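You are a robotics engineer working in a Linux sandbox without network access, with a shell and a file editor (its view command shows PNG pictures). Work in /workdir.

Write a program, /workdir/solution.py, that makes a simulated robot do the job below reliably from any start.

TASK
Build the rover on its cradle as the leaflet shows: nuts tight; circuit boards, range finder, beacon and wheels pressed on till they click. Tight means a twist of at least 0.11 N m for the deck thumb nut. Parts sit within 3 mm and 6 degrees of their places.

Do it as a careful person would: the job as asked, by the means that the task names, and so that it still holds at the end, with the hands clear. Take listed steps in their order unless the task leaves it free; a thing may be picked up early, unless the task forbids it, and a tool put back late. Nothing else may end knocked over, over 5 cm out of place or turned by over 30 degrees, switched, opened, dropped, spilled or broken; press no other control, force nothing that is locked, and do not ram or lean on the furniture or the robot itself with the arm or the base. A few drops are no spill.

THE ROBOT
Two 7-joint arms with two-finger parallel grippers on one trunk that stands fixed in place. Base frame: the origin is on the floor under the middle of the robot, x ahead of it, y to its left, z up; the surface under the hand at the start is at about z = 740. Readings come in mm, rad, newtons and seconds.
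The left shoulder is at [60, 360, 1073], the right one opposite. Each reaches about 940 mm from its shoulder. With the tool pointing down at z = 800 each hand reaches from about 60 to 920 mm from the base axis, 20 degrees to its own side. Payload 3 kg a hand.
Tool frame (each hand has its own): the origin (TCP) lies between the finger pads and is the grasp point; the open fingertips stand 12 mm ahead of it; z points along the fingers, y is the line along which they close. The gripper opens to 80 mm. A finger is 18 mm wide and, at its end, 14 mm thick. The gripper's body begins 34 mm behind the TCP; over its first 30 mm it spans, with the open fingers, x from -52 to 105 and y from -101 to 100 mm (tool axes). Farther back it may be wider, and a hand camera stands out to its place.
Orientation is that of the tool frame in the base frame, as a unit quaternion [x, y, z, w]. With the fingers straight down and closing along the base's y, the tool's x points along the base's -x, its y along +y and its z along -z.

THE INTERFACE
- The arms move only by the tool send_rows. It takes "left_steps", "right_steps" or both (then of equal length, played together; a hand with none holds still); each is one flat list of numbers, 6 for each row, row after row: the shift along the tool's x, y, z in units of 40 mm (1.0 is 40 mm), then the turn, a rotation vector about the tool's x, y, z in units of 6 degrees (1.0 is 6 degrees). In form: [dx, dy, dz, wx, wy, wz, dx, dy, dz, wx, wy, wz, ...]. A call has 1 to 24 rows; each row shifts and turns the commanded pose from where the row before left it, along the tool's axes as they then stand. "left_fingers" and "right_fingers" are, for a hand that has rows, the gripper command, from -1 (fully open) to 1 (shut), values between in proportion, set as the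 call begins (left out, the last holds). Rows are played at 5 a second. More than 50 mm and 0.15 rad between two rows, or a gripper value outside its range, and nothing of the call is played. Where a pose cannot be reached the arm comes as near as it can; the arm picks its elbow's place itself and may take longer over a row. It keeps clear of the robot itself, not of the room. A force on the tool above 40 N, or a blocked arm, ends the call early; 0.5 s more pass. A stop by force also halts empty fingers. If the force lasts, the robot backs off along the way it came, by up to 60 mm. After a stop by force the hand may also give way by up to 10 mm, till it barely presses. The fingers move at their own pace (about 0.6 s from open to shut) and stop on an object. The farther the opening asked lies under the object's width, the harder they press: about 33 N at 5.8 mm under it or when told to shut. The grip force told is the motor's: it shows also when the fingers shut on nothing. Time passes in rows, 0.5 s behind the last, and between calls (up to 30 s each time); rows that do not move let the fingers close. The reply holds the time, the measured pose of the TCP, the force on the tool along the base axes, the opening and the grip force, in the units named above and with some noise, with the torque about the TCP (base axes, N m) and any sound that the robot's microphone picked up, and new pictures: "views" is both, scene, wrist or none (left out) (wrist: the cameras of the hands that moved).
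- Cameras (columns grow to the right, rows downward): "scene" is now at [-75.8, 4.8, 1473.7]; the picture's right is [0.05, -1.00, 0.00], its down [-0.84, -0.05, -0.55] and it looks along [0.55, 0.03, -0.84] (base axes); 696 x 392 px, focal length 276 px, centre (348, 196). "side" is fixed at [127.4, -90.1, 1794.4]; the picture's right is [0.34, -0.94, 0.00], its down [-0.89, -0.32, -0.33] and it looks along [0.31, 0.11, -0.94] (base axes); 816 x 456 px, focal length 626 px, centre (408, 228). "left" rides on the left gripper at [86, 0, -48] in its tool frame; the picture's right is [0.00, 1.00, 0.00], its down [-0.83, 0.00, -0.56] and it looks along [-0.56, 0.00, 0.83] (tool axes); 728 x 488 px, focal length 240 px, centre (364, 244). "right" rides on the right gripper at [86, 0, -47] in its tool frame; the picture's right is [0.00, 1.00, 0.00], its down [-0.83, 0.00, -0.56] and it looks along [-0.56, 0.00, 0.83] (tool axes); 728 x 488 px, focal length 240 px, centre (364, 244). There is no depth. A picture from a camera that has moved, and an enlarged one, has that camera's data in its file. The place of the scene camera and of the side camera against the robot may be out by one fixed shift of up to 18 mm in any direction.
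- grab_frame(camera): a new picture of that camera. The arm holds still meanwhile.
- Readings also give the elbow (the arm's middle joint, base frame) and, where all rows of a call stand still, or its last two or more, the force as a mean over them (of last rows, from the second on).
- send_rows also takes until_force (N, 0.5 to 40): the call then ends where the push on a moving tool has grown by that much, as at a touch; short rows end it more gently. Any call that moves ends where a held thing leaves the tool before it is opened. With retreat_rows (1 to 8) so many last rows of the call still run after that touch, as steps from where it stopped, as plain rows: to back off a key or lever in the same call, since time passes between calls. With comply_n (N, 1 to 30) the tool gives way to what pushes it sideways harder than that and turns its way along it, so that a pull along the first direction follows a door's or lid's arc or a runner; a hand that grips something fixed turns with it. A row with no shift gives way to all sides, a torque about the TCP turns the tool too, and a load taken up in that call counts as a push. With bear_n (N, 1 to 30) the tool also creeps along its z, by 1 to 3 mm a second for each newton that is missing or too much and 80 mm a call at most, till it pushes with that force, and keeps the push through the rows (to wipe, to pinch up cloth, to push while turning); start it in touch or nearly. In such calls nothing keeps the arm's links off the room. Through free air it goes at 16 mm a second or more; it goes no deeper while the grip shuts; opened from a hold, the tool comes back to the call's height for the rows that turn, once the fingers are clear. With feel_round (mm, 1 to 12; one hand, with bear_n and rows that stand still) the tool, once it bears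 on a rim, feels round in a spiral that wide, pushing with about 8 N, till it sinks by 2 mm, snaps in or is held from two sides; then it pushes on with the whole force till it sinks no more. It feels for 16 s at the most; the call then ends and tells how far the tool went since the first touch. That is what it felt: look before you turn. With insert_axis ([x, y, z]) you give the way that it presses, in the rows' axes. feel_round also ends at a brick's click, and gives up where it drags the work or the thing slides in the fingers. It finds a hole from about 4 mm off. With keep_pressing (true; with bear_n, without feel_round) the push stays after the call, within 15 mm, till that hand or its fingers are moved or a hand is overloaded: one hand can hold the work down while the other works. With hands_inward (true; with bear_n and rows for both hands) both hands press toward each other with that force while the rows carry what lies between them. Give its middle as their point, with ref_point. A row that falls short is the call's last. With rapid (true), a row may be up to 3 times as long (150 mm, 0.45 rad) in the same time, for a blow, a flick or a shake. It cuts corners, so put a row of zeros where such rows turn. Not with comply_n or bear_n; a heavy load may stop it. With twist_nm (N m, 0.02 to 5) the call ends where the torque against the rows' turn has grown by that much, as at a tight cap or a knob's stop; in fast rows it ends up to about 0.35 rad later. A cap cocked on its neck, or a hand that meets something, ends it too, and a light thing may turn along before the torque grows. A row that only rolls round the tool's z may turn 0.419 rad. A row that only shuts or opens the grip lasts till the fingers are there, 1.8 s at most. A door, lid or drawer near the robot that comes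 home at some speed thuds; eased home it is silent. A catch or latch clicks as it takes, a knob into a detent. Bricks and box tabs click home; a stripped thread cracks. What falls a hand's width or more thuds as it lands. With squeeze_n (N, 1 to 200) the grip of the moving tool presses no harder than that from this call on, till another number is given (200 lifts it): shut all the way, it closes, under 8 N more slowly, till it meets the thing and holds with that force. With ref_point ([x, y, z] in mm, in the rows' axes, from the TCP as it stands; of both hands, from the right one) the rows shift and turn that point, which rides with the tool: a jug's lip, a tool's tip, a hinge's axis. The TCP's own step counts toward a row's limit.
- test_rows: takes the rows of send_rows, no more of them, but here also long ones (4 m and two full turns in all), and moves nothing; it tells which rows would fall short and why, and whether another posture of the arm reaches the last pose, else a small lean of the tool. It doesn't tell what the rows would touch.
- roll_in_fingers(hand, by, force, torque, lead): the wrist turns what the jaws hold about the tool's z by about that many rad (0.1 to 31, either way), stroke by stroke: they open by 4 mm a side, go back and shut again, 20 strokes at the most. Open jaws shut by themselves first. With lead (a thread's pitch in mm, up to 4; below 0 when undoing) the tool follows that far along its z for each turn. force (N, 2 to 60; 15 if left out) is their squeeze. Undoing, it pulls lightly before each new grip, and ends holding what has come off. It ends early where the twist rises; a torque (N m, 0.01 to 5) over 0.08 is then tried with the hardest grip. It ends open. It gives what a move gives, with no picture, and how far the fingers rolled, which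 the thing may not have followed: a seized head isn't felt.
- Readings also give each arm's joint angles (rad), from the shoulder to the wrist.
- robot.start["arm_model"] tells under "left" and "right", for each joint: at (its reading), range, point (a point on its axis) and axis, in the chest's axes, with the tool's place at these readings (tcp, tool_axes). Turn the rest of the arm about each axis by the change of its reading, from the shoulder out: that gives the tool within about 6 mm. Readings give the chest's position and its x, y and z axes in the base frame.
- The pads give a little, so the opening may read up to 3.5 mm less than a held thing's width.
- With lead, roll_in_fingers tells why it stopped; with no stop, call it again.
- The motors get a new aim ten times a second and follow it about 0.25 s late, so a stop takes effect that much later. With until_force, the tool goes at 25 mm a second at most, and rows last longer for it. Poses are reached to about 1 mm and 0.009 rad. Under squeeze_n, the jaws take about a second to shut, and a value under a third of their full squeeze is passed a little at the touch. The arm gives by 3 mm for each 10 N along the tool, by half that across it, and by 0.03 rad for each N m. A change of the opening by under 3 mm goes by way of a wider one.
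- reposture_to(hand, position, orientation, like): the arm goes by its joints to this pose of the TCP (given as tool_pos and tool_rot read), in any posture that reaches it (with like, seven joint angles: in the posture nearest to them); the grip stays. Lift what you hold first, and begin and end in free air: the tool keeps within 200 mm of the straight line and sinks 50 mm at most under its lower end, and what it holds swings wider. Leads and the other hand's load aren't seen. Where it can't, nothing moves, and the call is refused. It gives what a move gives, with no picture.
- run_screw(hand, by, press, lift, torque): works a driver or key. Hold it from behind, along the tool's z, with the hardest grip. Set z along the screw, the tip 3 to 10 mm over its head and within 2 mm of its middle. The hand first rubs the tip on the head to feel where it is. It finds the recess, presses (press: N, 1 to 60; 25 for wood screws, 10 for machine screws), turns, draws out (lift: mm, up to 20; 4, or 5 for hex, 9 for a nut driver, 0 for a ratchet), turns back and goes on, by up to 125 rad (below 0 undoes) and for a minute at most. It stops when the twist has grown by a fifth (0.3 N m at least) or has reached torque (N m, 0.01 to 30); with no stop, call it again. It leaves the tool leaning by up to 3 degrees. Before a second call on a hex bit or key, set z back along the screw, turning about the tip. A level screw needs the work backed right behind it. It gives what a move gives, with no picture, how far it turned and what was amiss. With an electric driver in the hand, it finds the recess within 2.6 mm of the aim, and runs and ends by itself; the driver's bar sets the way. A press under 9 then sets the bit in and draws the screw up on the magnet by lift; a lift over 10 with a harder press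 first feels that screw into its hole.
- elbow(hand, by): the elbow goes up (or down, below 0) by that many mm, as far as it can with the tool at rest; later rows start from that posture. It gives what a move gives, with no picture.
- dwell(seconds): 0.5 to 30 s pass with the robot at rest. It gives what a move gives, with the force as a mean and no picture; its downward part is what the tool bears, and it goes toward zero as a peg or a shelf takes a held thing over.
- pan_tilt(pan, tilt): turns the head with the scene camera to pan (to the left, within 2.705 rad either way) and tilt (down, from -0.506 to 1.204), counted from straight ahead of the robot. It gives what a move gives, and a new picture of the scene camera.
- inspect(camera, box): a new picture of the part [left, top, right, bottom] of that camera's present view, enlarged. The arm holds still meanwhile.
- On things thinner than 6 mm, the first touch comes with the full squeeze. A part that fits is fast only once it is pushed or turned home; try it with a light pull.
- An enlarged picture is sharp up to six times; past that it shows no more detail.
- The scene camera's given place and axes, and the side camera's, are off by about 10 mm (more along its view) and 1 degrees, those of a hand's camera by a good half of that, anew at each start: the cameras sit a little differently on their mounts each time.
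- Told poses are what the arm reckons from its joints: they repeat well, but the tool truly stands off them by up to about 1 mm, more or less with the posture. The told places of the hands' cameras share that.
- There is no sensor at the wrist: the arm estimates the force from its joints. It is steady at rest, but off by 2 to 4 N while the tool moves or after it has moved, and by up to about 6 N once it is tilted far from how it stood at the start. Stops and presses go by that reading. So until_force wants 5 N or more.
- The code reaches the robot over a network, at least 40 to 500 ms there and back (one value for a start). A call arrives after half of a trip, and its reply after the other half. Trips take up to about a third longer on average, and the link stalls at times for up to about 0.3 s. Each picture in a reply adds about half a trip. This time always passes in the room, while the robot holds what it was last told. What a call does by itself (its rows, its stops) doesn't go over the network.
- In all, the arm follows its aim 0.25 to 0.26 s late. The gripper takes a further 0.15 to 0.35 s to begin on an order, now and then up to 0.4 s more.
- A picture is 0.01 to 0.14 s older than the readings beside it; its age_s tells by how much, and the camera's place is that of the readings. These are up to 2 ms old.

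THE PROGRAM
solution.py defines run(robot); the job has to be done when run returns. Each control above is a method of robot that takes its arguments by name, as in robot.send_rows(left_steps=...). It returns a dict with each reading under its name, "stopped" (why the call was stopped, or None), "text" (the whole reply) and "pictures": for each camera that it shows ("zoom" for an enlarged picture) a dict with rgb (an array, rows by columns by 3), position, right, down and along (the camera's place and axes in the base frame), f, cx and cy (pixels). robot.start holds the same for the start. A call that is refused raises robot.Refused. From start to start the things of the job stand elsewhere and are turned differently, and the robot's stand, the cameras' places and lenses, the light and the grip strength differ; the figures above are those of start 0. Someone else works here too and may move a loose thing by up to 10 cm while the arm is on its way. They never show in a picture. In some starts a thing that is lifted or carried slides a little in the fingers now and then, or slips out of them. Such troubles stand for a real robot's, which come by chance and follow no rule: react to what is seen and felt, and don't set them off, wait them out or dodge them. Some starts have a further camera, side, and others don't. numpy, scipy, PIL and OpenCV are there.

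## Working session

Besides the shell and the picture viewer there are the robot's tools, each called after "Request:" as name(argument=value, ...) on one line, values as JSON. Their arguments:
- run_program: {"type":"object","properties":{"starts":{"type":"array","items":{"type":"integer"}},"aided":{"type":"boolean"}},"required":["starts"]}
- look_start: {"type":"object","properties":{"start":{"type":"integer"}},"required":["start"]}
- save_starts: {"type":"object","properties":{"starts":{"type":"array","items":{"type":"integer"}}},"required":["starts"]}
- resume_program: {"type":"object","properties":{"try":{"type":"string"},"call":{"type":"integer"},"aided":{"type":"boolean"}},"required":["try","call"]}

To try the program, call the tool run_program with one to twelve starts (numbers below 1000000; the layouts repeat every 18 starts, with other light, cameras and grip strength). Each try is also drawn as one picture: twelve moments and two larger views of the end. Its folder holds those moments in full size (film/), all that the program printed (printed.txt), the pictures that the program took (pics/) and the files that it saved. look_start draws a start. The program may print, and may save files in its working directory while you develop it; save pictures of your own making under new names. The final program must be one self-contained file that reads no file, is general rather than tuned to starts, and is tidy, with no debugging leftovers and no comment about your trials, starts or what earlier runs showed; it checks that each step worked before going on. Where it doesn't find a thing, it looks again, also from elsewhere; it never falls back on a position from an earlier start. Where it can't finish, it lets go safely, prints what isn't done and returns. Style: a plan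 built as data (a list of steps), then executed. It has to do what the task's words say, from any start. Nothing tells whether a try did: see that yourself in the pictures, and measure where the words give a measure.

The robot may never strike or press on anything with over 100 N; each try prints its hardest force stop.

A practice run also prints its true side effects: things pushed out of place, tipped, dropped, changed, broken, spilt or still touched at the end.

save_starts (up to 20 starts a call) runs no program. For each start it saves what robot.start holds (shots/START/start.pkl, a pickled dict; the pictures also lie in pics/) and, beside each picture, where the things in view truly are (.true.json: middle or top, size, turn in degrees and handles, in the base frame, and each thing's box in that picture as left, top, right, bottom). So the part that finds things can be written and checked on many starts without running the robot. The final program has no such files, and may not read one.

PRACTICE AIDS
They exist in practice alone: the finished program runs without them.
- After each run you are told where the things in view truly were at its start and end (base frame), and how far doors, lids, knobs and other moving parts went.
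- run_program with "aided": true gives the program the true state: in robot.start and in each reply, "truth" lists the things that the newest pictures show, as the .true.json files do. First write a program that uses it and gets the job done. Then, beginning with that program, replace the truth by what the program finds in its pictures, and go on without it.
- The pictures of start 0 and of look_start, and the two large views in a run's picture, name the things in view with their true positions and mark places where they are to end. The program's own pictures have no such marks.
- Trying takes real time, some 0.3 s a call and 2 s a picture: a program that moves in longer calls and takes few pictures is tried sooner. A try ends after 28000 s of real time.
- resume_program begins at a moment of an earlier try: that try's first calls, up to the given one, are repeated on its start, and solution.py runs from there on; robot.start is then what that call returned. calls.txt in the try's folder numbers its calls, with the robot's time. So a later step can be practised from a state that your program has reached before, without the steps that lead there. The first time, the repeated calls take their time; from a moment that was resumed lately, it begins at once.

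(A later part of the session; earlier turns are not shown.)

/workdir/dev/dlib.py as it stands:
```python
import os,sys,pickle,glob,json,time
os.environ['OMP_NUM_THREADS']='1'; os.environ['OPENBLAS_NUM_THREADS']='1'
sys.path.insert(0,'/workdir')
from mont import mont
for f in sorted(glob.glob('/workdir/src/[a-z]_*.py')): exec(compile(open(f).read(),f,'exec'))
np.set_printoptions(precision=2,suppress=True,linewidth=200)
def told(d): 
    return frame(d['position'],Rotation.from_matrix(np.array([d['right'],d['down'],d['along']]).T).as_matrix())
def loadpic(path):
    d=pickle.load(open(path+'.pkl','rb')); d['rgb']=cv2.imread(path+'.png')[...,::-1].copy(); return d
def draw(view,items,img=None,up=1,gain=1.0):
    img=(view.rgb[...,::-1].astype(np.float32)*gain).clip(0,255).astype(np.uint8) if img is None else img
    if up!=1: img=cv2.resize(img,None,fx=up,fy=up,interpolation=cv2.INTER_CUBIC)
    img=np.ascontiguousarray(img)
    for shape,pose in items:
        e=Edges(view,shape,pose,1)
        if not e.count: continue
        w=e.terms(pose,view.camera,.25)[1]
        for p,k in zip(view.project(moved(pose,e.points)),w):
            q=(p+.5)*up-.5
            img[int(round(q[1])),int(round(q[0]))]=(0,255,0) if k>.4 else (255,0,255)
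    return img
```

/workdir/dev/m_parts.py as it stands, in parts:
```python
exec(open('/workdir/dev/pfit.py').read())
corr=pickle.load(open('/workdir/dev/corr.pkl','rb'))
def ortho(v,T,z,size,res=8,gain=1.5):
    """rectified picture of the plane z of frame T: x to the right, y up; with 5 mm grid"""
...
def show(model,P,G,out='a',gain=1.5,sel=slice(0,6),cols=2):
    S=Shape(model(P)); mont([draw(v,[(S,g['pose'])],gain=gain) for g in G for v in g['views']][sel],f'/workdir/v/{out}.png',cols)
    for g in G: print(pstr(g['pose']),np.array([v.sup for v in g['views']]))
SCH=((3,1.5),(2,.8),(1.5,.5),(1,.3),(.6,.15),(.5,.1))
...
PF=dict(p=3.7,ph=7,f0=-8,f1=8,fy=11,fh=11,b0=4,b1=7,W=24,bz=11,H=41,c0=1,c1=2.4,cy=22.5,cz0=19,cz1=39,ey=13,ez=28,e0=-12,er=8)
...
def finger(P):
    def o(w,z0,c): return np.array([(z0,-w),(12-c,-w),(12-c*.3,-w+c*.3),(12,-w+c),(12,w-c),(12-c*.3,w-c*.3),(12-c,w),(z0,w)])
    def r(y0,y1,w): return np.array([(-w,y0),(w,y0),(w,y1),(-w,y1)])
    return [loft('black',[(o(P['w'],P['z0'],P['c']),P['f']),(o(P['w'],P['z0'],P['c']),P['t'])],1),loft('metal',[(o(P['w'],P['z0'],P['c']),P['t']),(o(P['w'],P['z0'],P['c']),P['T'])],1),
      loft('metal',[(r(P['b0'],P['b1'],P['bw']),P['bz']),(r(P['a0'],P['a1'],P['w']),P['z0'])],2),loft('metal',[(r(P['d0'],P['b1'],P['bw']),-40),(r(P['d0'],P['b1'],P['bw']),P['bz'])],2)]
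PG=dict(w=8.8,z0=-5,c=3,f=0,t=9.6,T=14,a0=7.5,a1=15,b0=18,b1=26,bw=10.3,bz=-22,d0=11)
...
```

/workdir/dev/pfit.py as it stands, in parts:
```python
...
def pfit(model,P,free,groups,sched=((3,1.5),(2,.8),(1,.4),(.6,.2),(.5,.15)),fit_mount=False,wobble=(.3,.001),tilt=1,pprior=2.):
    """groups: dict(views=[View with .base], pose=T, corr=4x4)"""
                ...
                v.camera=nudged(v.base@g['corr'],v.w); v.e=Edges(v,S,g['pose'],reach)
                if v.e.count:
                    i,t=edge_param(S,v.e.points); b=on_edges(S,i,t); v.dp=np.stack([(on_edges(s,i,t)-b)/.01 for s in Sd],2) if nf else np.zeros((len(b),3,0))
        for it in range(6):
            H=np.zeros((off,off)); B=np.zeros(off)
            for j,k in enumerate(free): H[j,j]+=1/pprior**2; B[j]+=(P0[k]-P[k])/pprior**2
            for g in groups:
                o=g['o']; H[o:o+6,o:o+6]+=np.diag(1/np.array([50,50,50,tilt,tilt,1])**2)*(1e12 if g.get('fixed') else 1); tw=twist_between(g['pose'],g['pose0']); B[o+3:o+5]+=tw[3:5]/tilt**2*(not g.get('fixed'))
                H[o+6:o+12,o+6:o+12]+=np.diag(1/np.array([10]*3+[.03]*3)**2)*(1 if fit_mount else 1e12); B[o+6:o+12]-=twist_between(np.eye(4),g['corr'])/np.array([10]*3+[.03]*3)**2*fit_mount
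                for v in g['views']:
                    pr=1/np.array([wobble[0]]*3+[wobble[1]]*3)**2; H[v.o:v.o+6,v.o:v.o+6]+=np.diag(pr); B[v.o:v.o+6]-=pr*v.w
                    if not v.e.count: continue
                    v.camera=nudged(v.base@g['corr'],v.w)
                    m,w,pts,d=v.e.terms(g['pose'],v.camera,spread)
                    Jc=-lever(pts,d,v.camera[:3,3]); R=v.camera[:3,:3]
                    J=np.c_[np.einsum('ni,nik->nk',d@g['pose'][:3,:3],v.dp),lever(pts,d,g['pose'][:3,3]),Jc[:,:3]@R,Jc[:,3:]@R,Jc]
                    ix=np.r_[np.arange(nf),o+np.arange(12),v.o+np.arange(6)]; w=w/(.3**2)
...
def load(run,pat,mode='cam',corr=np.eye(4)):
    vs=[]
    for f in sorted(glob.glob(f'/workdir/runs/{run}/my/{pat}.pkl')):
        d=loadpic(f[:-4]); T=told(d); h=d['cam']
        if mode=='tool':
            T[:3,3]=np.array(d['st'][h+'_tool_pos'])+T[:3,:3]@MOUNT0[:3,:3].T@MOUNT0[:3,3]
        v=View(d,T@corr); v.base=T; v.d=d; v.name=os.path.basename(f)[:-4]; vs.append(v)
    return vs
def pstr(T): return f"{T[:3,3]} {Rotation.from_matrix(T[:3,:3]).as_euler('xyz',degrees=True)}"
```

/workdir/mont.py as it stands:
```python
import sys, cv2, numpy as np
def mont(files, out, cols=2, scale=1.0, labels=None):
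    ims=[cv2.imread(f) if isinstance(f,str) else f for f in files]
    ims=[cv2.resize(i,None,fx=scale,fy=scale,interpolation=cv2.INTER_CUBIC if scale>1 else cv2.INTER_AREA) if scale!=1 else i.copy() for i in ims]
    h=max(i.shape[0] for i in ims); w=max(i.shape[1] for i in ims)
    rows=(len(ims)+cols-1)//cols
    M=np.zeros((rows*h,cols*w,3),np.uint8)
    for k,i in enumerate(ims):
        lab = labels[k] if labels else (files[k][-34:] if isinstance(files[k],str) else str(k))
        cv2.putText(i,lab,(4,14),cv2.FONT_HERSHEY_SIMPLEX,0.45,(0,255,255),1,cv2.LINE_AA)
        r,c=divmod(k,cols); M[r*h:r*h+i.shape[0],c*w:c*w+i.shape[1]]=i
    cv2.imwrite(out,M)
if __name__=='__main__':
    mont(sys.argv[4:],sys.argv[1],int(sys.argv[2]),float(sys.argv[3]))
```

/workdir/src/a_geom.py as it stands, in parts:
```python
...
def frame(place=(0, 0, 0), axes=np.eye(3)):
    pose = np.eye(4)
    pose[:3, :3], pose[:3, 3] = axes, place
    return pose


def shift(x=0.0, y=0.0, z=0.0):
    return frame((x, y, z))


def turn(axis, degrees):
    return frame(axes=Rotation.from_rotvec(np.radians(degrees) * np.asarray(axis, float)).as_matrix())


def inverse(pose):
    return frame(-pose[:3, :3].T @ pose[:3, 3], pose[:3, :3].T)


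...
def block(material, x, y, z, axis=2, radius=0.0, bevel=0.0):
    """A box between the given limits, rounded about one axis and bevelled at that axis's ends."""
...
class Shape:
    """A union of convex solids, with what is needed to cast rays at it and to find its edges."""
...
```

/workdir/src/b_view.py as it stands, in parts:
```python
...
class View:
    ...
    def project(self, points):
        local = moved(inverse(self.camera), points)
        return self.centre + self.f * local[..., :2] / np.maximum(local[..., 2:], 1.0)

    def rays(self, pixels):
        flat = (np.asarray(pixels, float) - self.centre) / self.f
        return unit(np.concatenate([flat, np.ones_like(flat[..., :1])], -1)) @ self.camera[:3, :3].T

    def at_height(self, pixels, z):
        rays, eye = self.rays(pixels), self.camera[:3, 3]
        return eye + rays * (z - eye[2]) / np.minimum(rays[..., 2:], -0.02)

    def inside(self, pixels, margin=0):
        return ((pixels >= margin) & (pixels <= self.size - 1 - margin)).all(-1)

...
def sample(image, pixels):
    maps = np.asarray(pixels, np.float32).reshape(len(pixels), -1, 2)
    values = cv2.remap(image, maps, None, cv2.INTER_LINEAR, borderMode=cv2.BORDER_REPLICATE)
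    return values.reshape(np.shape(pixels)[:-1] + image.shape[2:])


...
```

View /workdir/v/b.png

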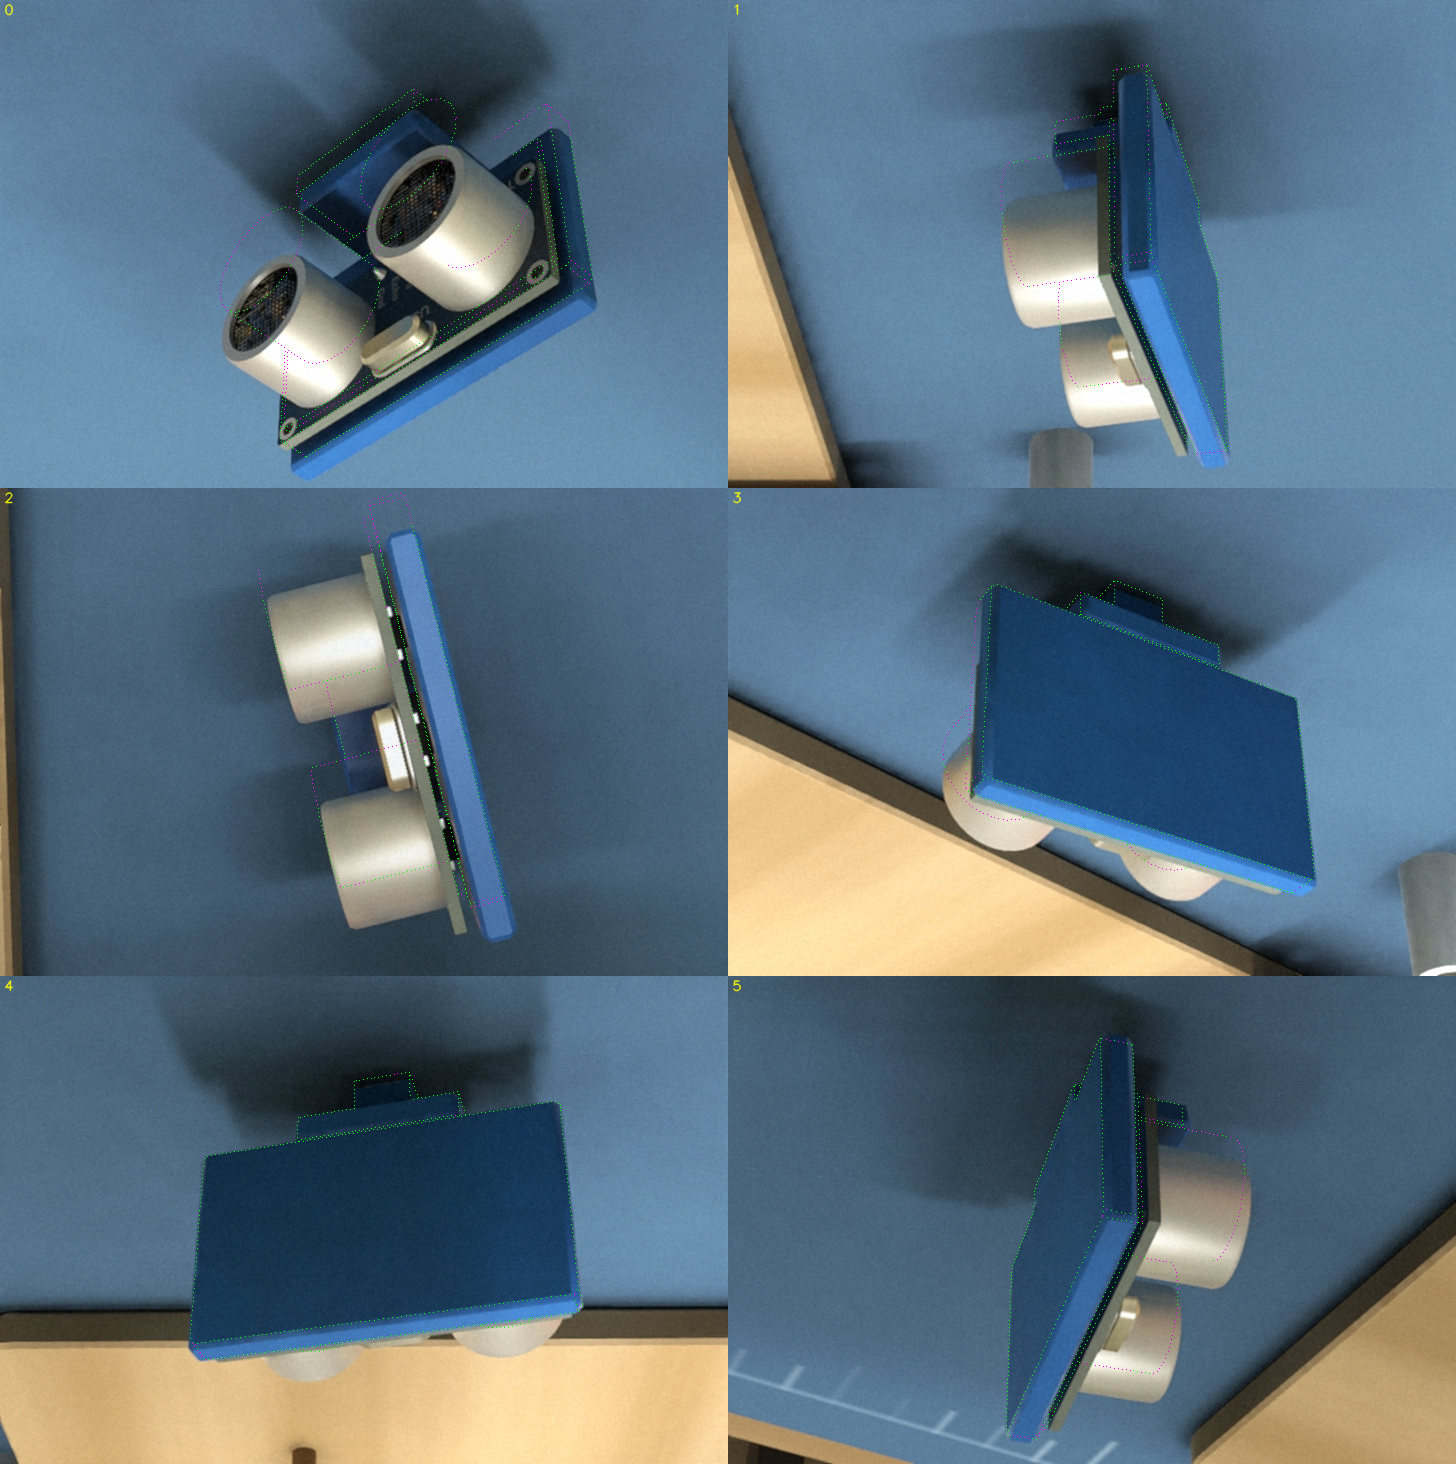

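View /workdir/v/c.png

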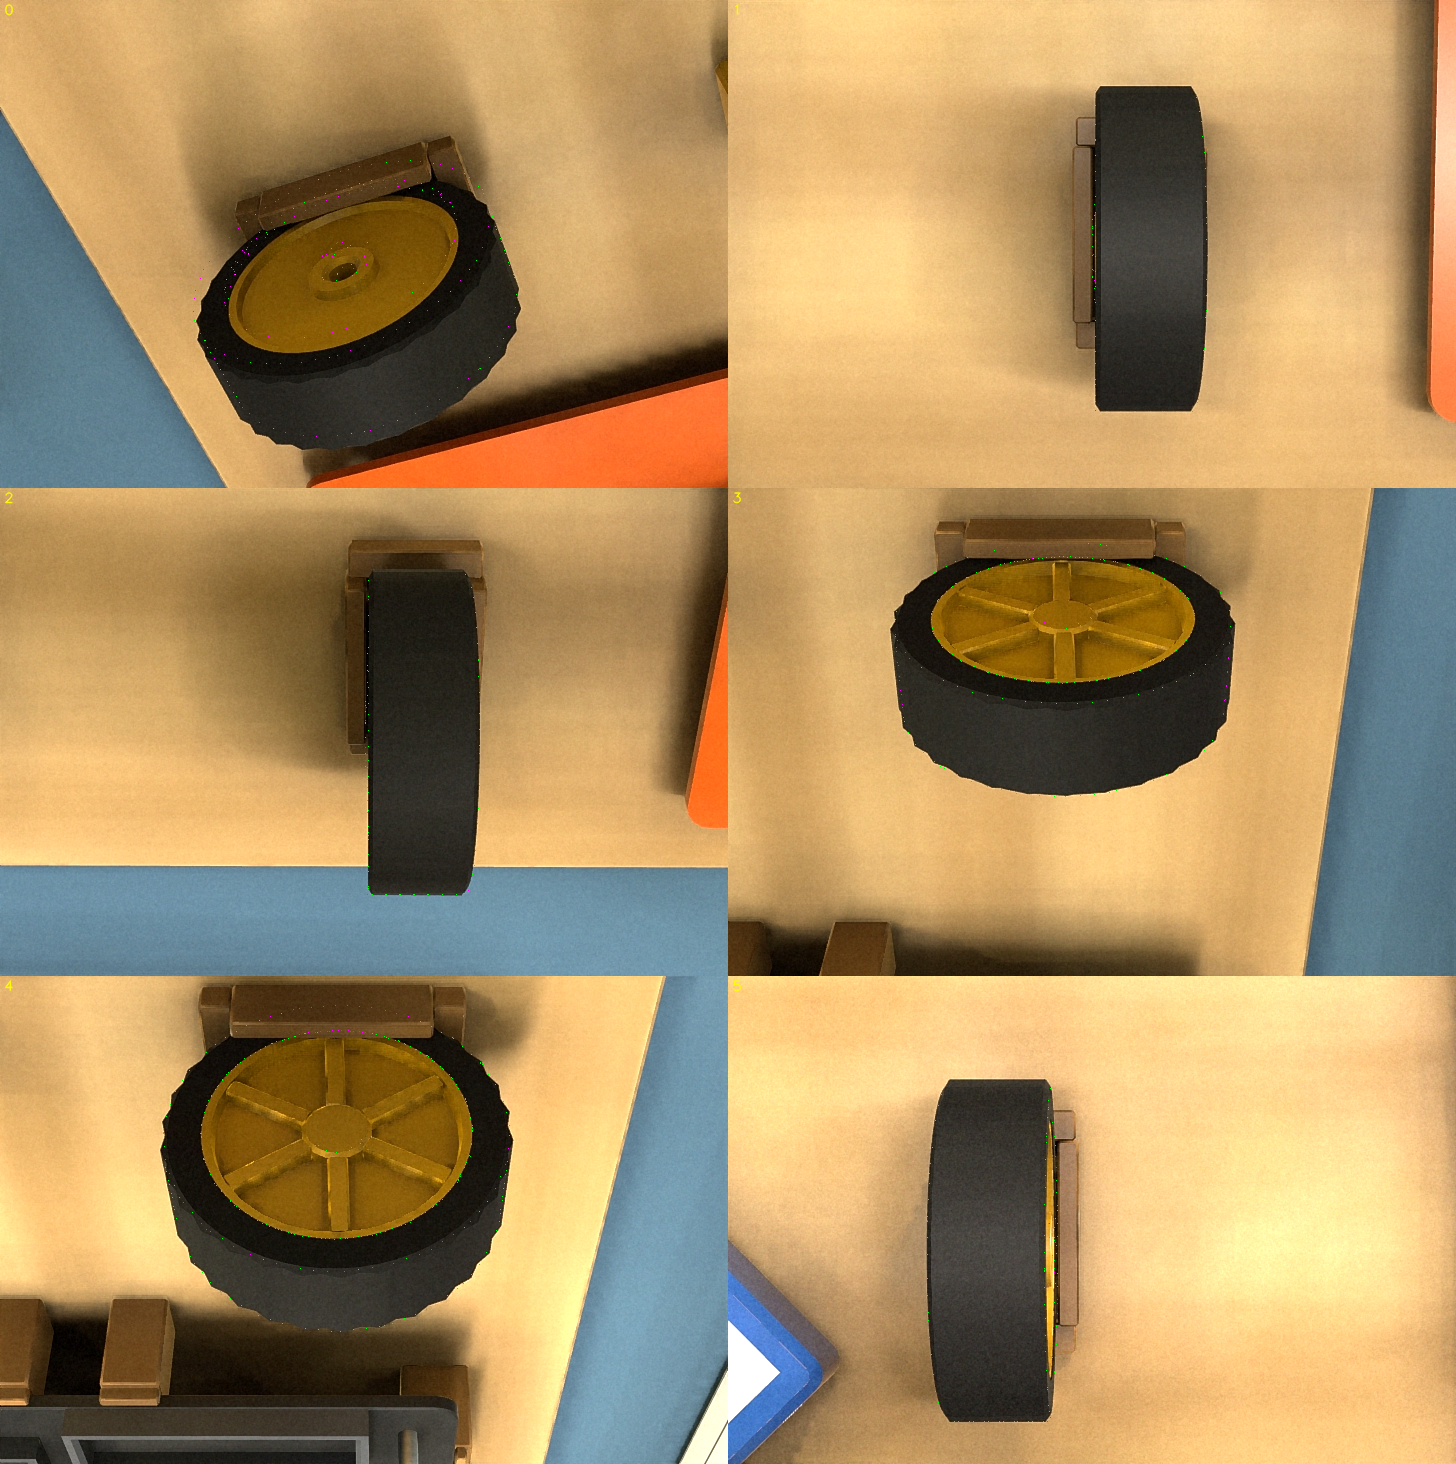

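```bash
cd /workdir; python3 - <<'E'
s=open('dev/pfit.py').read()
s=s.replace("                H[o+6:o+12,o+6:o+12]+=","                if g.get('zfix'): H[o+2,o+2]+=1e4; B[o+2]+=1e4*tw[2]\n                H[o+6:o+12,o+6:o+12]+=")
open('dev/pfit.py','w').write(s)
E
cat >> dev/m_parts.py <<'E'
def wheel(P):
    return [rod('black',(0,0),[(-P['w'],P['Rb']),(-P['wb'],P['R']),(P['wb'],P['R']),(P['w'],P['Rb'])],axis=1,sides=36),rod('yellow',(0,0),[(-P['w']-.05,P['ri']),(P['w']+.05,P['ri'])],axis=1,sides=36),
     rod('black',(0,0),[(-P['w']-.1,P['hi']),(0,P['hi'])],axis=1,sides=12)]
PW=dict(ri=23.2,R=29.7,Rb=28,w=9,wb=7.7,hi=2.8)
def rack(P):
    return [block('wood',(-P['a'],P['a']),(k*P['b0'],k*P['b1']),(0,P['h'])) for k in(-1,1)]+[block('wood',(k*P['c0'],k*P['c1']),(-P['d'],P['d']),(0,P['g'])) for k in(-1,1)]
PR=dict(a=18,b0=9.5,b1=13.5,h=10,c0=18,c1=24,d=13,g=6)
E
cat > dev/t.py <<'E'
exec(open('/workdir/dev/m_parts.py').read())
G=[dict(views=load(f'007_start23','chassis*'),pose=shift(580,-150,775.8),zfix=1)]
pfit(chassis,{},[],G,sched=((14,7),(10,5),(6,3),(4,2),(3,1.2),(2,.6),(1,.3),(.6,.15)),fit_mount=True,wobble=(.3,.001),tilt=.001)
g=G[0]; corr[23]=g['corr']; print(pstr(g['pose']),pstr(g['corr']),np.array([v.sup for v in g['views']]))
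pickle.dump(corr,open('/workdir/dev/corr.pkl','wb'))
G=[dict(views=load('007_start23','finder_*'),pose=shift(450,243,740)@turn(Z,104),corr=corr[23],zfix=1)]
pfit(finder,PF,[],G,sched=((4,2),(2,1)),tilt=.001,wobble=(.6,.001))
P=pfit(finder,PF,[k for k in PF if k not in('b1',)],G,sched=SCH,tilt=.001,pprior=.3,wobble=(.6,.001)); show(finder,P,G,'b',gain=1)
G=[dict(views=load('006_start0','wheel*'),pose=shift(541,149,777.5),corr=corr[0]),dict(views=load('007_start29','wheel*'),pose=shift(541,-149,778)@turn(Z,180),corr=corr[29])]
pfit(wheel,PW,[],G,sched=((4,2),(2,1)),tilt=1)
P=pfit(wheel,PW,[k for k in PW],G,sched=SCH,tilt=1,pprior=.3); show(wheel,P,G,'c',gain=1.8)
S=Shape(wheel(P))
for g in G:
    for v in g['views']: v.hiders=[(S,g['pose'])]
    g['pose']=shift(*g['pose'][:2,3],747.7); g['zfix']=1
P=pfit(rack,PR,[k for k in PR],G,sched=SCH,tilt=.001,pprior=.3); show(rack,P,G,'c',gain=1.8)
E
time python3 dev/t.py; python3 mont.py v/a.png 2 .6 v/b.png v/c.png
```

```text
[ 581.79 -148.98  775.8 ] [ 0.05  0.11 -2.6 ] [ 3.34 -3.95  7.07] [-0.82 -1.63  2.64] [0.65 0.53 0.63]
p=3.27 ph=7.07(±0.1) f0=-6.35 f1=7.22 fy=10.68 fh=10.17 b0=3.34 W=23.85 bz=10.93 H=40.58 c0=3.26 c1=3.28 cy=22.11 cz0=19.06(±0.2) cz1=38.80(±0.1) ey=12.99 ez=28.70 e0=-11.76 er=8.04
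[451.63 245.48 740.  ] [ -0.44   0.03 101.01] [0.46 0.51 0.57 0.53 0.61 0.52]
ri=22.92 R=28.76 Rb=28.00(±0.3) w=8.83 wb=9.04 hi=2.79(±0.2)
[541.6  149.35 776.92] [-0.02 -4.4   0.23] [0.6  0.66 0.69 0.64 0.54]
[ 541.33 -149.11  779.5 ] [  -0.24   13.05 -179.86] [0.72 0.7  0.66 0.28]
a=17.96 b0=9.54 b1=13.52 h=9.36 c0=18.13 c1=23.73 d=12.90 g=4.95
[540.5  149.32 747.7 ] [0.01 0.01 0.28] [0.72 0.71 0.61 0.72 0.74]
[ 540.71 -149.3   747.7 ] [ 0.   -0.01  0.09] [0.71 0.59 0.67 0.69]
real	0m4.185s
user	0m4.024s
sys	0m0.148s
```

View /workdir/v/b.png

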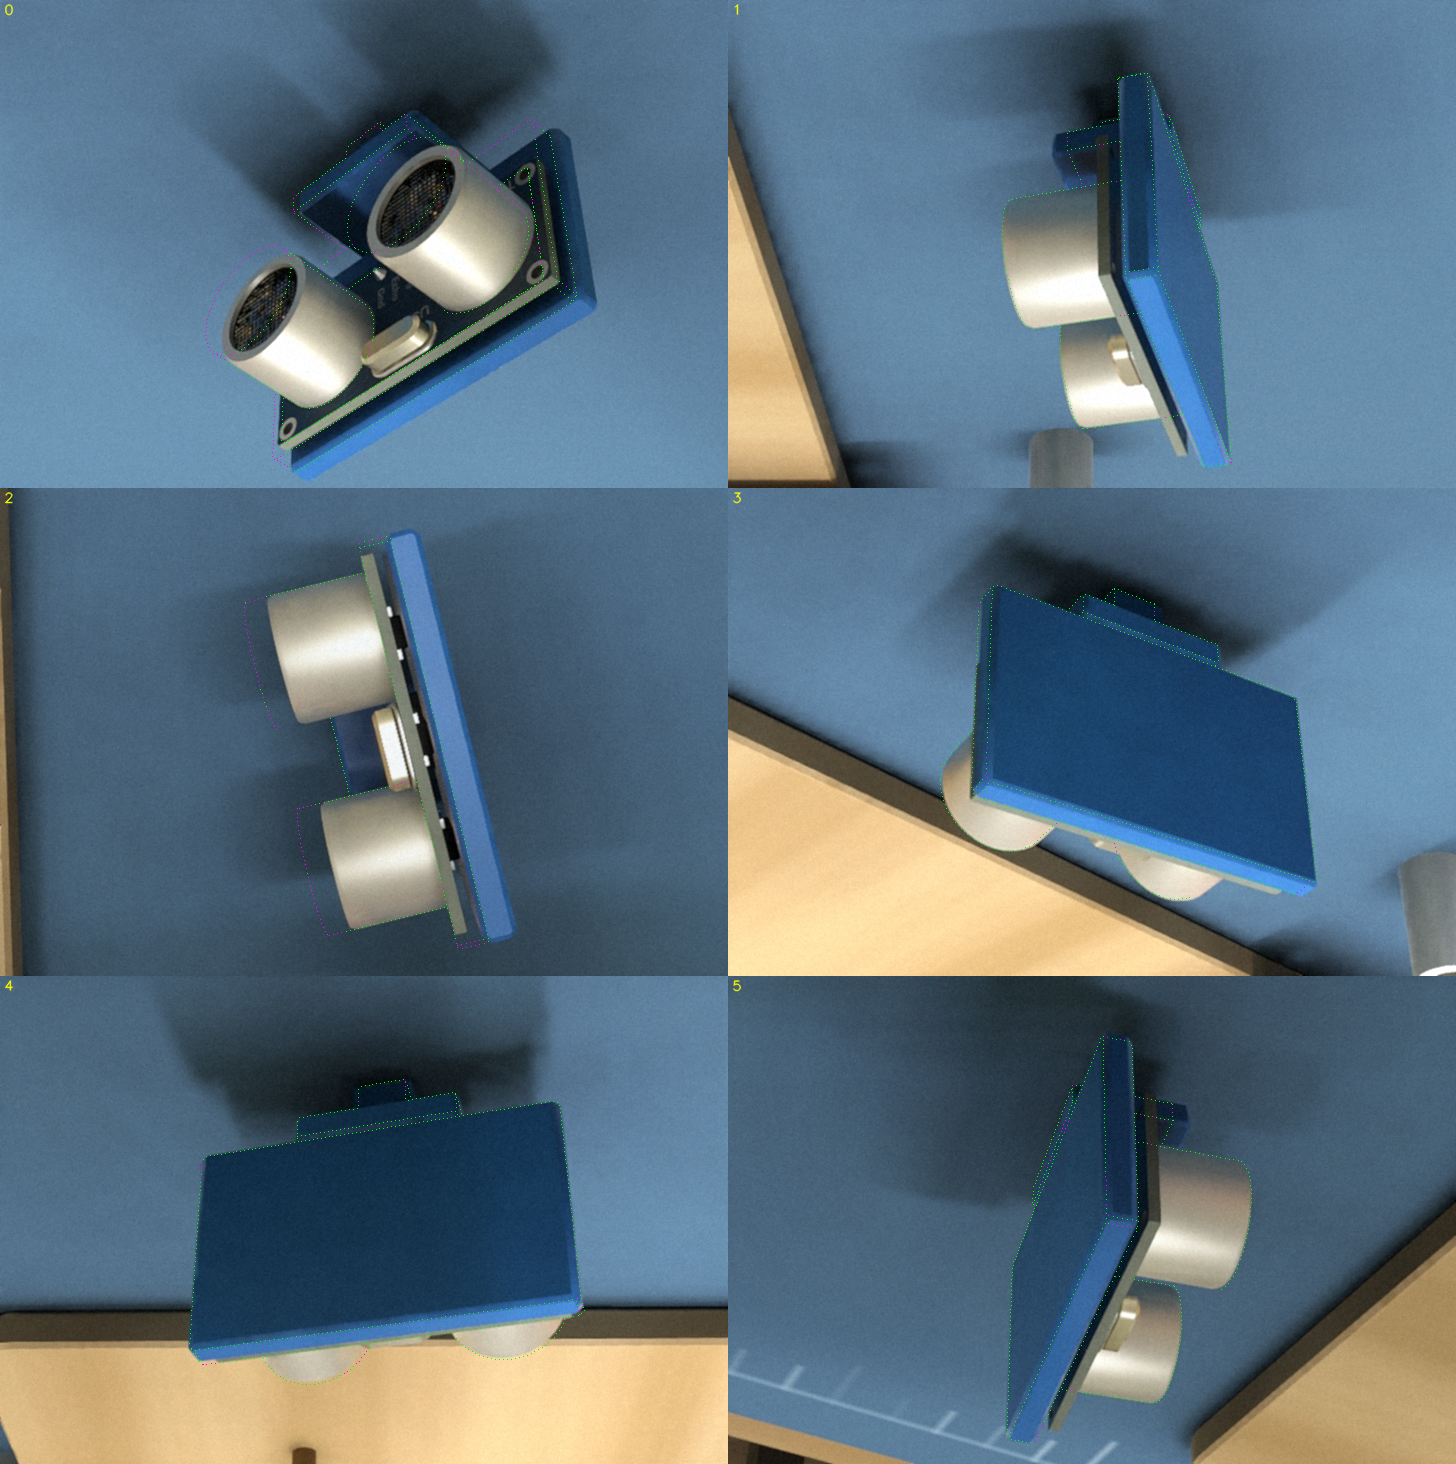

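```bash
cd /workdir; cat > dev/t.py <<'E'
exec(open('/workdir/dev/m_parts.py').read())
PF.update(p=3.5,f0=-8,f1=7.5,fh=11,b0=4.5,b1=7.5,c0=1.3,c1=2.7,e0=-10.8,ez=28.7,cz0=18.7,cz1=38.7)
def finder(P):
    return [block('blue',(-P['p'],P['p']),(-P['p'],P['p']),(0,P['ph'])),block('blue',(P['f0'],P['f1']),(-P['fy'],P['fy']),(P['ph'],P['fh'])),
      block('blue',(P['b0'],P['b1']),(-P['W'],P['W']),(P['bz'],P['H']),axis=0,radius=.6,bevel=.5),block('black',(P['c0'],P['c1']),(-P['cy'],P['cy']),(P['cz0'],P['cz1']))]+[
      rod('metal',(k*P['ey'],P['ez']),[(P['e0'],P['er']),(P['c0'],P['er'])],axis=0) for k in(-1,1)]
G=[dict(views=load('007_start23','finder_*'),pose=shift(450,243,740)@turn(Z,104)@shift(1.6,0,0),fixed=1)]
pfit(finder,PF,[],G,sched=((10,5),(8,4),(6,3),(4,2),(2,1),(1.5,.6)),tilt=.001,wobble=(.6,.001),fit_mount=True)
print(pstr(G[0]['corr']))
vs=load('007_start23','finderheld*')
for v in vs:
    T=frame(v.d['st']['left_tool_pos'],Rotation.from_quat(v.d['st']['left_tool_rot']).as_matrix()); v.base=inverse(T)@v.base
    F=Shape(finger(PG)); v.hiders=[(F,turn(Z,k)@shift(0,9.25,0)) for k in(0,180)]
G.append(dict(views=vs,pose=shift(0,1.6,31)@turn(Y,180)@turn(Z,90),fixed=1))
pfit(finder,PF,[],G[1:],sched=((10,5),(8,4),(6,3),(4,2),(2,1),(1.5,.6)),tilt=.001,wobble=(3,.001),fit_mount=True)
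P=pfit(finder,PF,[k for k in PF if k not in('W','H')],G,sched=SCH[1:],tilt=.001,pprior=.2,wobble=(3,.003),fit_mount=True); show(finder,P,G,'b',gain=1,sel=slice(0,12),cols=3)
E
time python3 dev/t.py; python3 mont.py v/a.png 1 .75 v/b.png
```

```text
[-7.04 -6.57 -1.73] [-1.62  1.19  0.22]
p=3.98 ph=7.06 f0=-7.88 f1=7.86 fy=10.75 fh=11.02 b0=4.00 b1=7.95 bz=10.77 c0=0.99 c1=2.47 cy=22.63 cz0=18.75 cz1=39.40 ey=13.08 ez=28.97 e0=-11.08 er=8.04
[449.61 244.55 740.  ] [ -0.  -0. 104.] [0.64 0.61 0.69 0.65 0.63 0.6 ]
[-0.   1.6 31. ] [-180.    0.   90.] [0.58 0.57 0.58 0.62 0.63 0.59]
real	0m3.834s
user	0m3.651s
sys	0m0.135s
```

View /workdir/v/a.png

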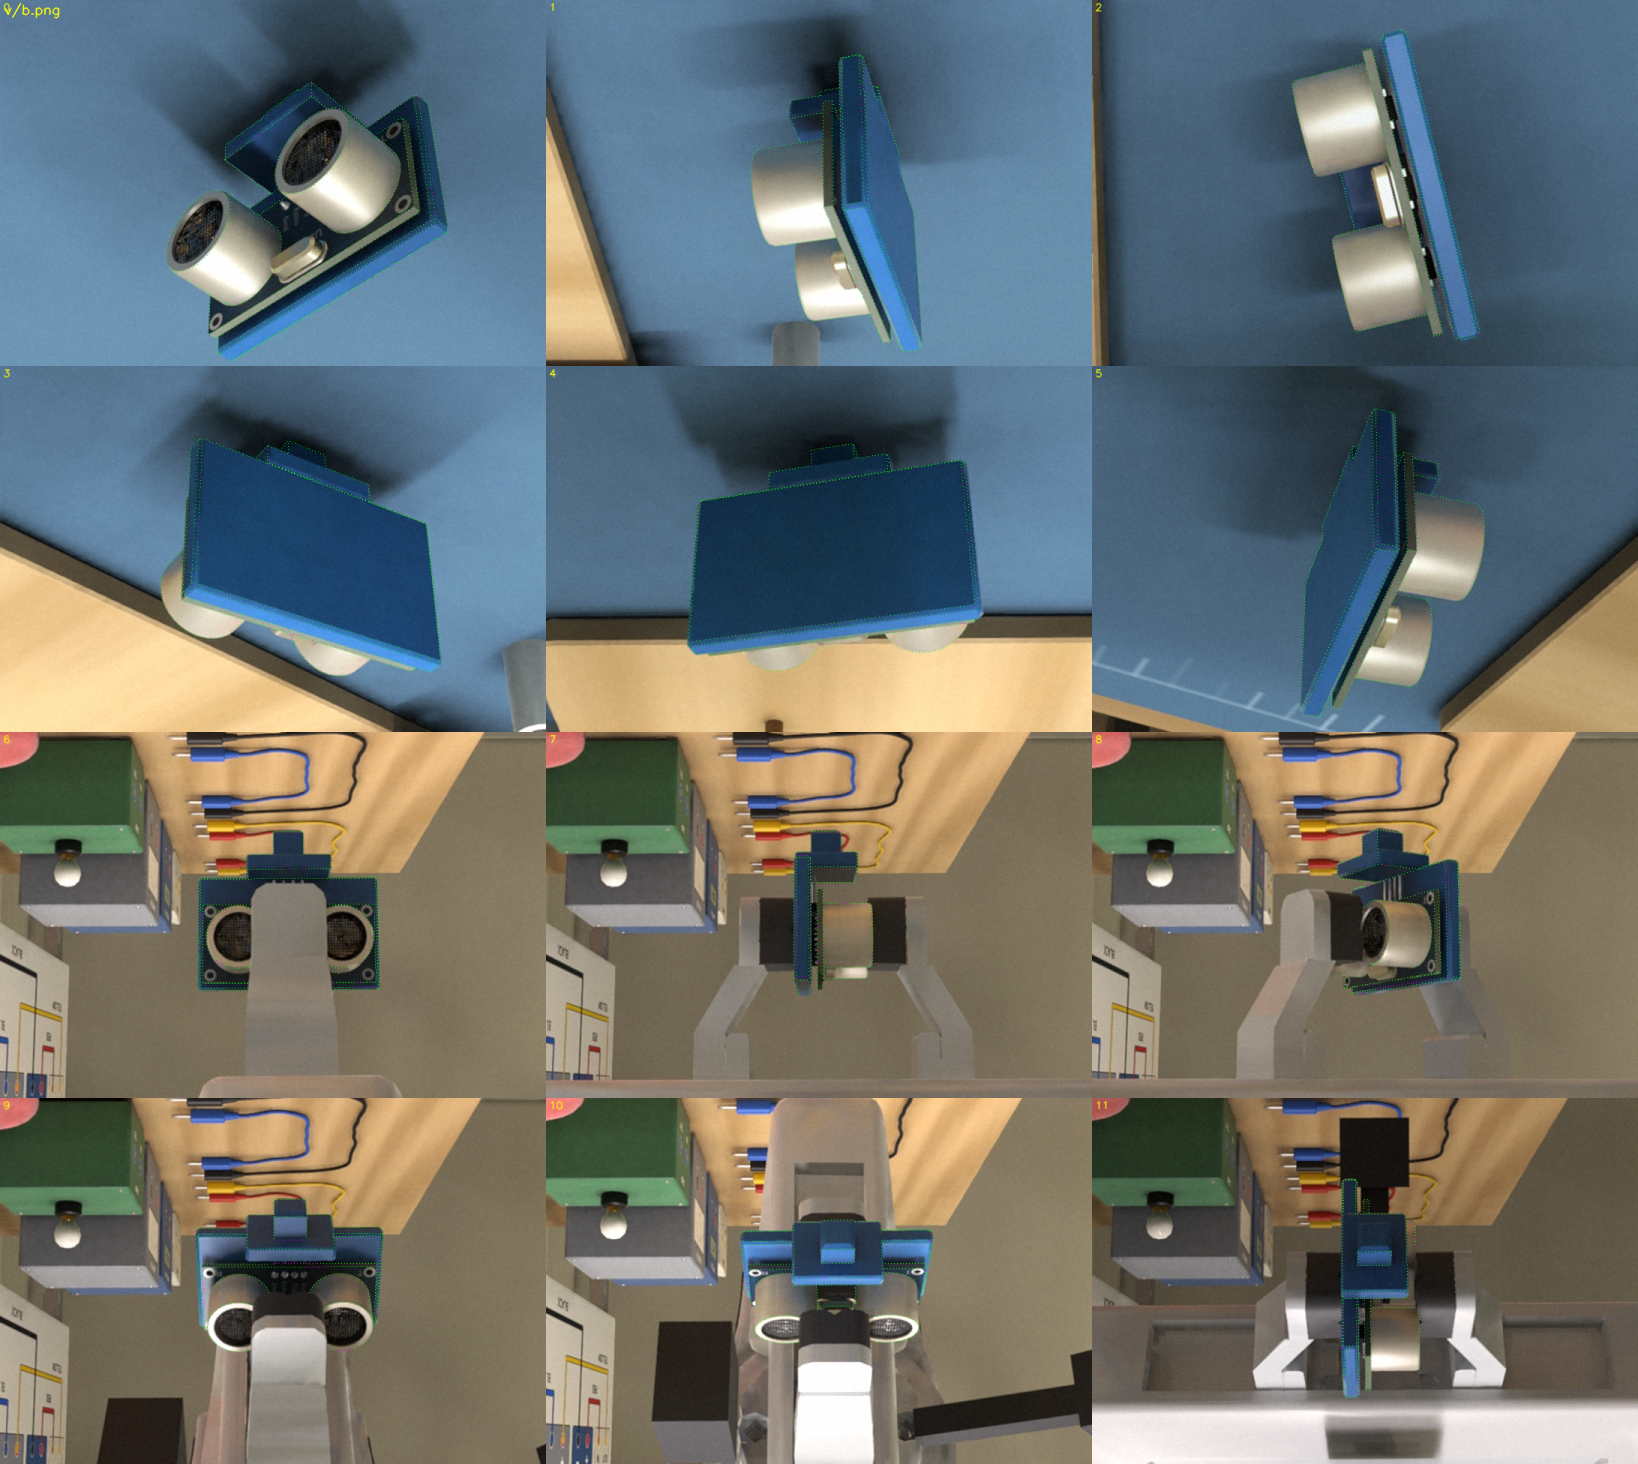

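```bash
cd /workdir; cat > dev/t.py <<'E'
exec(open('/workdir/dev/m_parts.py').read())
def big(v,c,z,res=1.3,xr=(-300,420),yr=(-520,520)):
    xs=np.arange(xr[1],xr[0],-1/res); ys=np.arange(yr[1],yr[0],-1/res)
    Yg,Xg=np.meshgrid(ys,xs); pts=np.stack([Xg+c[0],Yg+c[1],np.full(Xg.shape,z)],-1); px=v.project(pts)
    img=(sample(v.rgb,px)[...,::-1]*1.3*v.inside(px)[...,None]).clip(0,255).astype(np.uint8).copy()
    for x in range(-300,421,50):
        for y in range(-500,501,50):
            cv2.circle(img,(int((yr[1]-y)*res),int((xr[1]-x)*res)),2,(0,0,255) if x==0 or y==0 else (0,255,0),-1)
    return img
vs=load('006_start36','room*',corr=corr[36])
mont([v.rgb[...,::-1] for v in vs],'v/a.png',2)
mont([big(vs[2],(480.5,.5),748)],'v/b.png',1)
E
time python3 dev/t.py
```

```text
real	0m0.823s
user	0m0.534s
sys	0m0.202s
```

View /workdir/v/a.png

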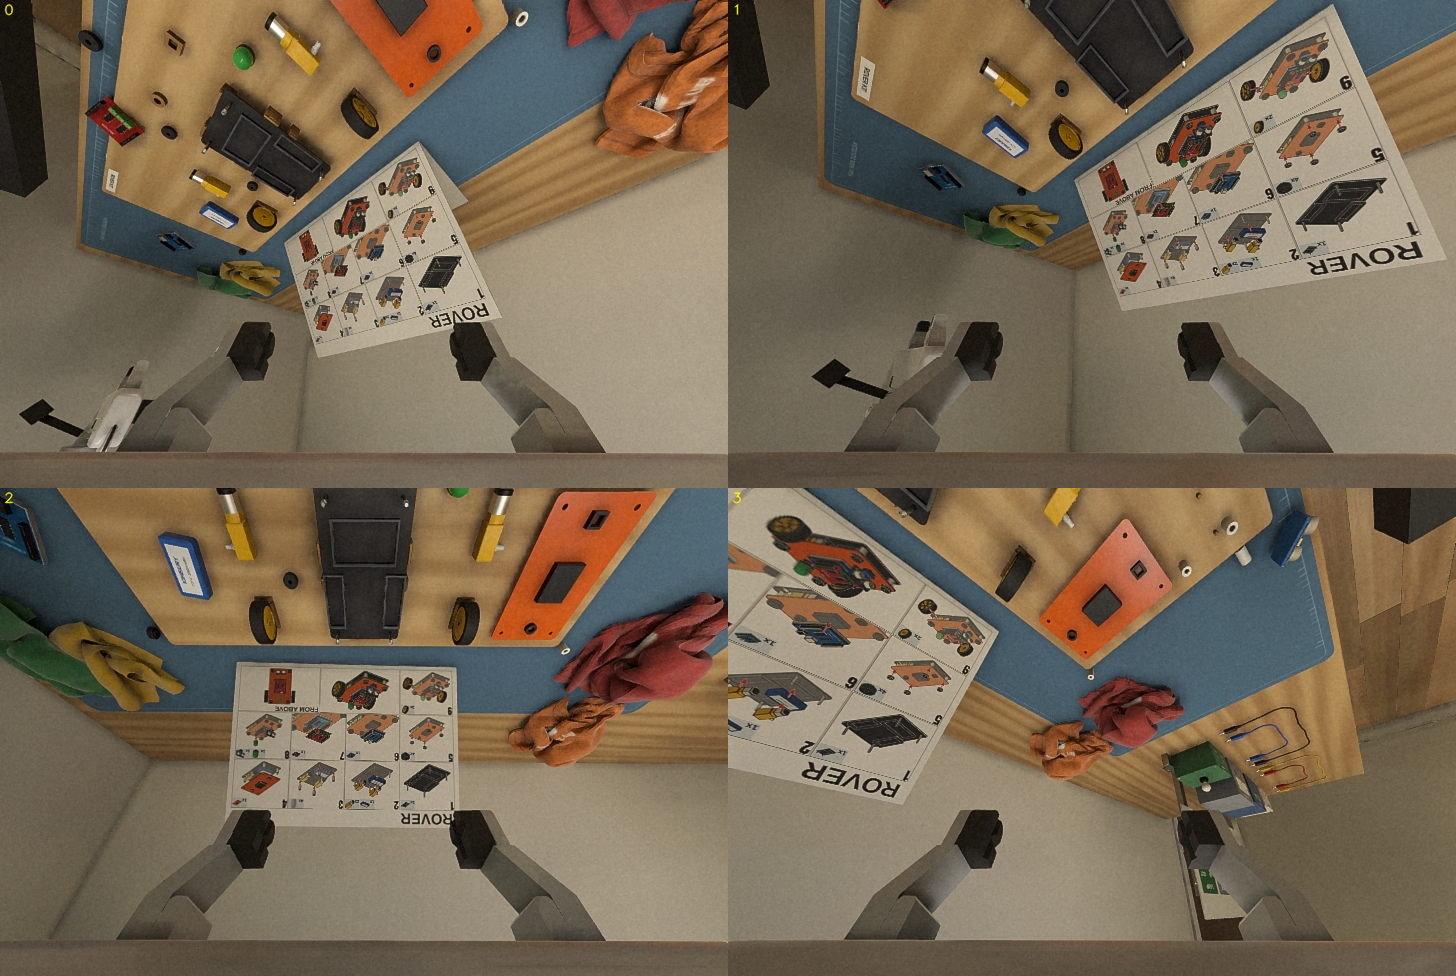

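```bash
cd /workdir; cat > dev/t.py <<'E'
exec(open('/workdir/dev/m_parts.py').read())
vs=load('006_start36','room*',corr=corr[36]); c=np.array([480.5,.5,775.8])
def tri(obs):
    A=np.zeros((3,3)); b=np.zeros(3)
    for i,p in obs:
        d=vs[i].rays(np.array(p)); Pm=np.eye(3)-np.outer(d,d); A+=Pm; b+=Pm@vs[i].camera[:3,3]
    return np.linalg.solve(A,b)-c
print('leaflet bl',tri([(0,(419,142)),(1,(1333-728,4)),(2,(456,667-488)),(3,(998-728,631-488))]))
print('leaflet br',tri([(0,(284,240)),(1,(1075-728,180)),(2,(237,661-488))]))
print('leaflet tl',tri([(0,(502,318)),(1,(1447-728,259)),(3,(904-728,804-488))]))
print('leaflet tr',tri([(0,(318,358)),(1,(1122-728,310))]))
for n,i,p,z in [('wall corner',1,(1076-728,268),740),('wall corner',2,(153,759-488),740),('table front right',1,(820-728,187),740),('mat back',2,(200,712-488),740),('board back',2,(200,645-488),748),('mat left front',3,(1335-728,655-488),740),('mat left back',3,(1145-728,738-488),740),('mat front',0,(92,100),740),('table front',0,(78,100),740),
  ('label',1,(866-728,78),748),('red cloth',2,(555,690-488),745),('red cloth',2,(700,597-488),745),('red cloth',3,(1120-728,676-488),745),('yellow',2,(185,688-488),745),('yellow',2,(80,622-488),745),('green',2,(5,600-488),745),('green',1,(958-728,212),745),('cables',3,(1228-728,728-488),740)]:
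    print(n,vs[i].at_height(np.array(p),z)-c)
# board fixtures from wide pictures
out=[]
for r,k in ((41,3),(41,4),(47,4),(47,3)):
    v=load(f'007_start{r}','chassis*',corr=corr[r])[k]; cc={41:(580.36,-149.37),47:(479.8,.8)}[r]
    out.append(ortho(v,shift(*cc,775.8),0,210,3.4,1.3))
mont(out,'v/a.png',2)
E
time python3 dev/t.py
```

```text
leaflet bl [172.3  177.4  -32.09]
leaflet br [ 163.49 -244.47  -34.99]
leaflet tl [319.36 175.39 229.64]
leaflet tr [ 313.04 -246.89  230.3 ]
wall corner [ 553.79 -673.25  -35.8 ]
wall corner [ 559.15 -685.63  -35.8 ]
table front right [-232.47 -693.49  -35.8 ]
mat back [ 318.61 -400.7   -35.8 ]
board back [ 124.51 -291.17  -27.8 ]
mat left front [-227.15  644.46  -35.8 ]
mat left back [183.76 626.86 -35.8 ]
mat front [-222.01 -129.11  -35.8 ]
table front [-236.77 -143.91  -35.8 ]
label [-183.23 -291.95  -27.8 ]
red cloth [228.92 406.7  -30.8 ]
red cloth [ 37.02 496.16 -30.8 ]
red cloth [ 87.6  398.78 -30.8 ]
yellow [ 233.   -383.96  -30.8 ]
yellow [  85.18 -468.14  -30.8 ]
green [  50.67 -549.79  -30.8 ]
green [  30.01 -564.62  -30.8 ]
cables [  0.78 740.99 -35.8 ]
real	0m1.094s
user	0m0.887s
sys	0m0.160s
```

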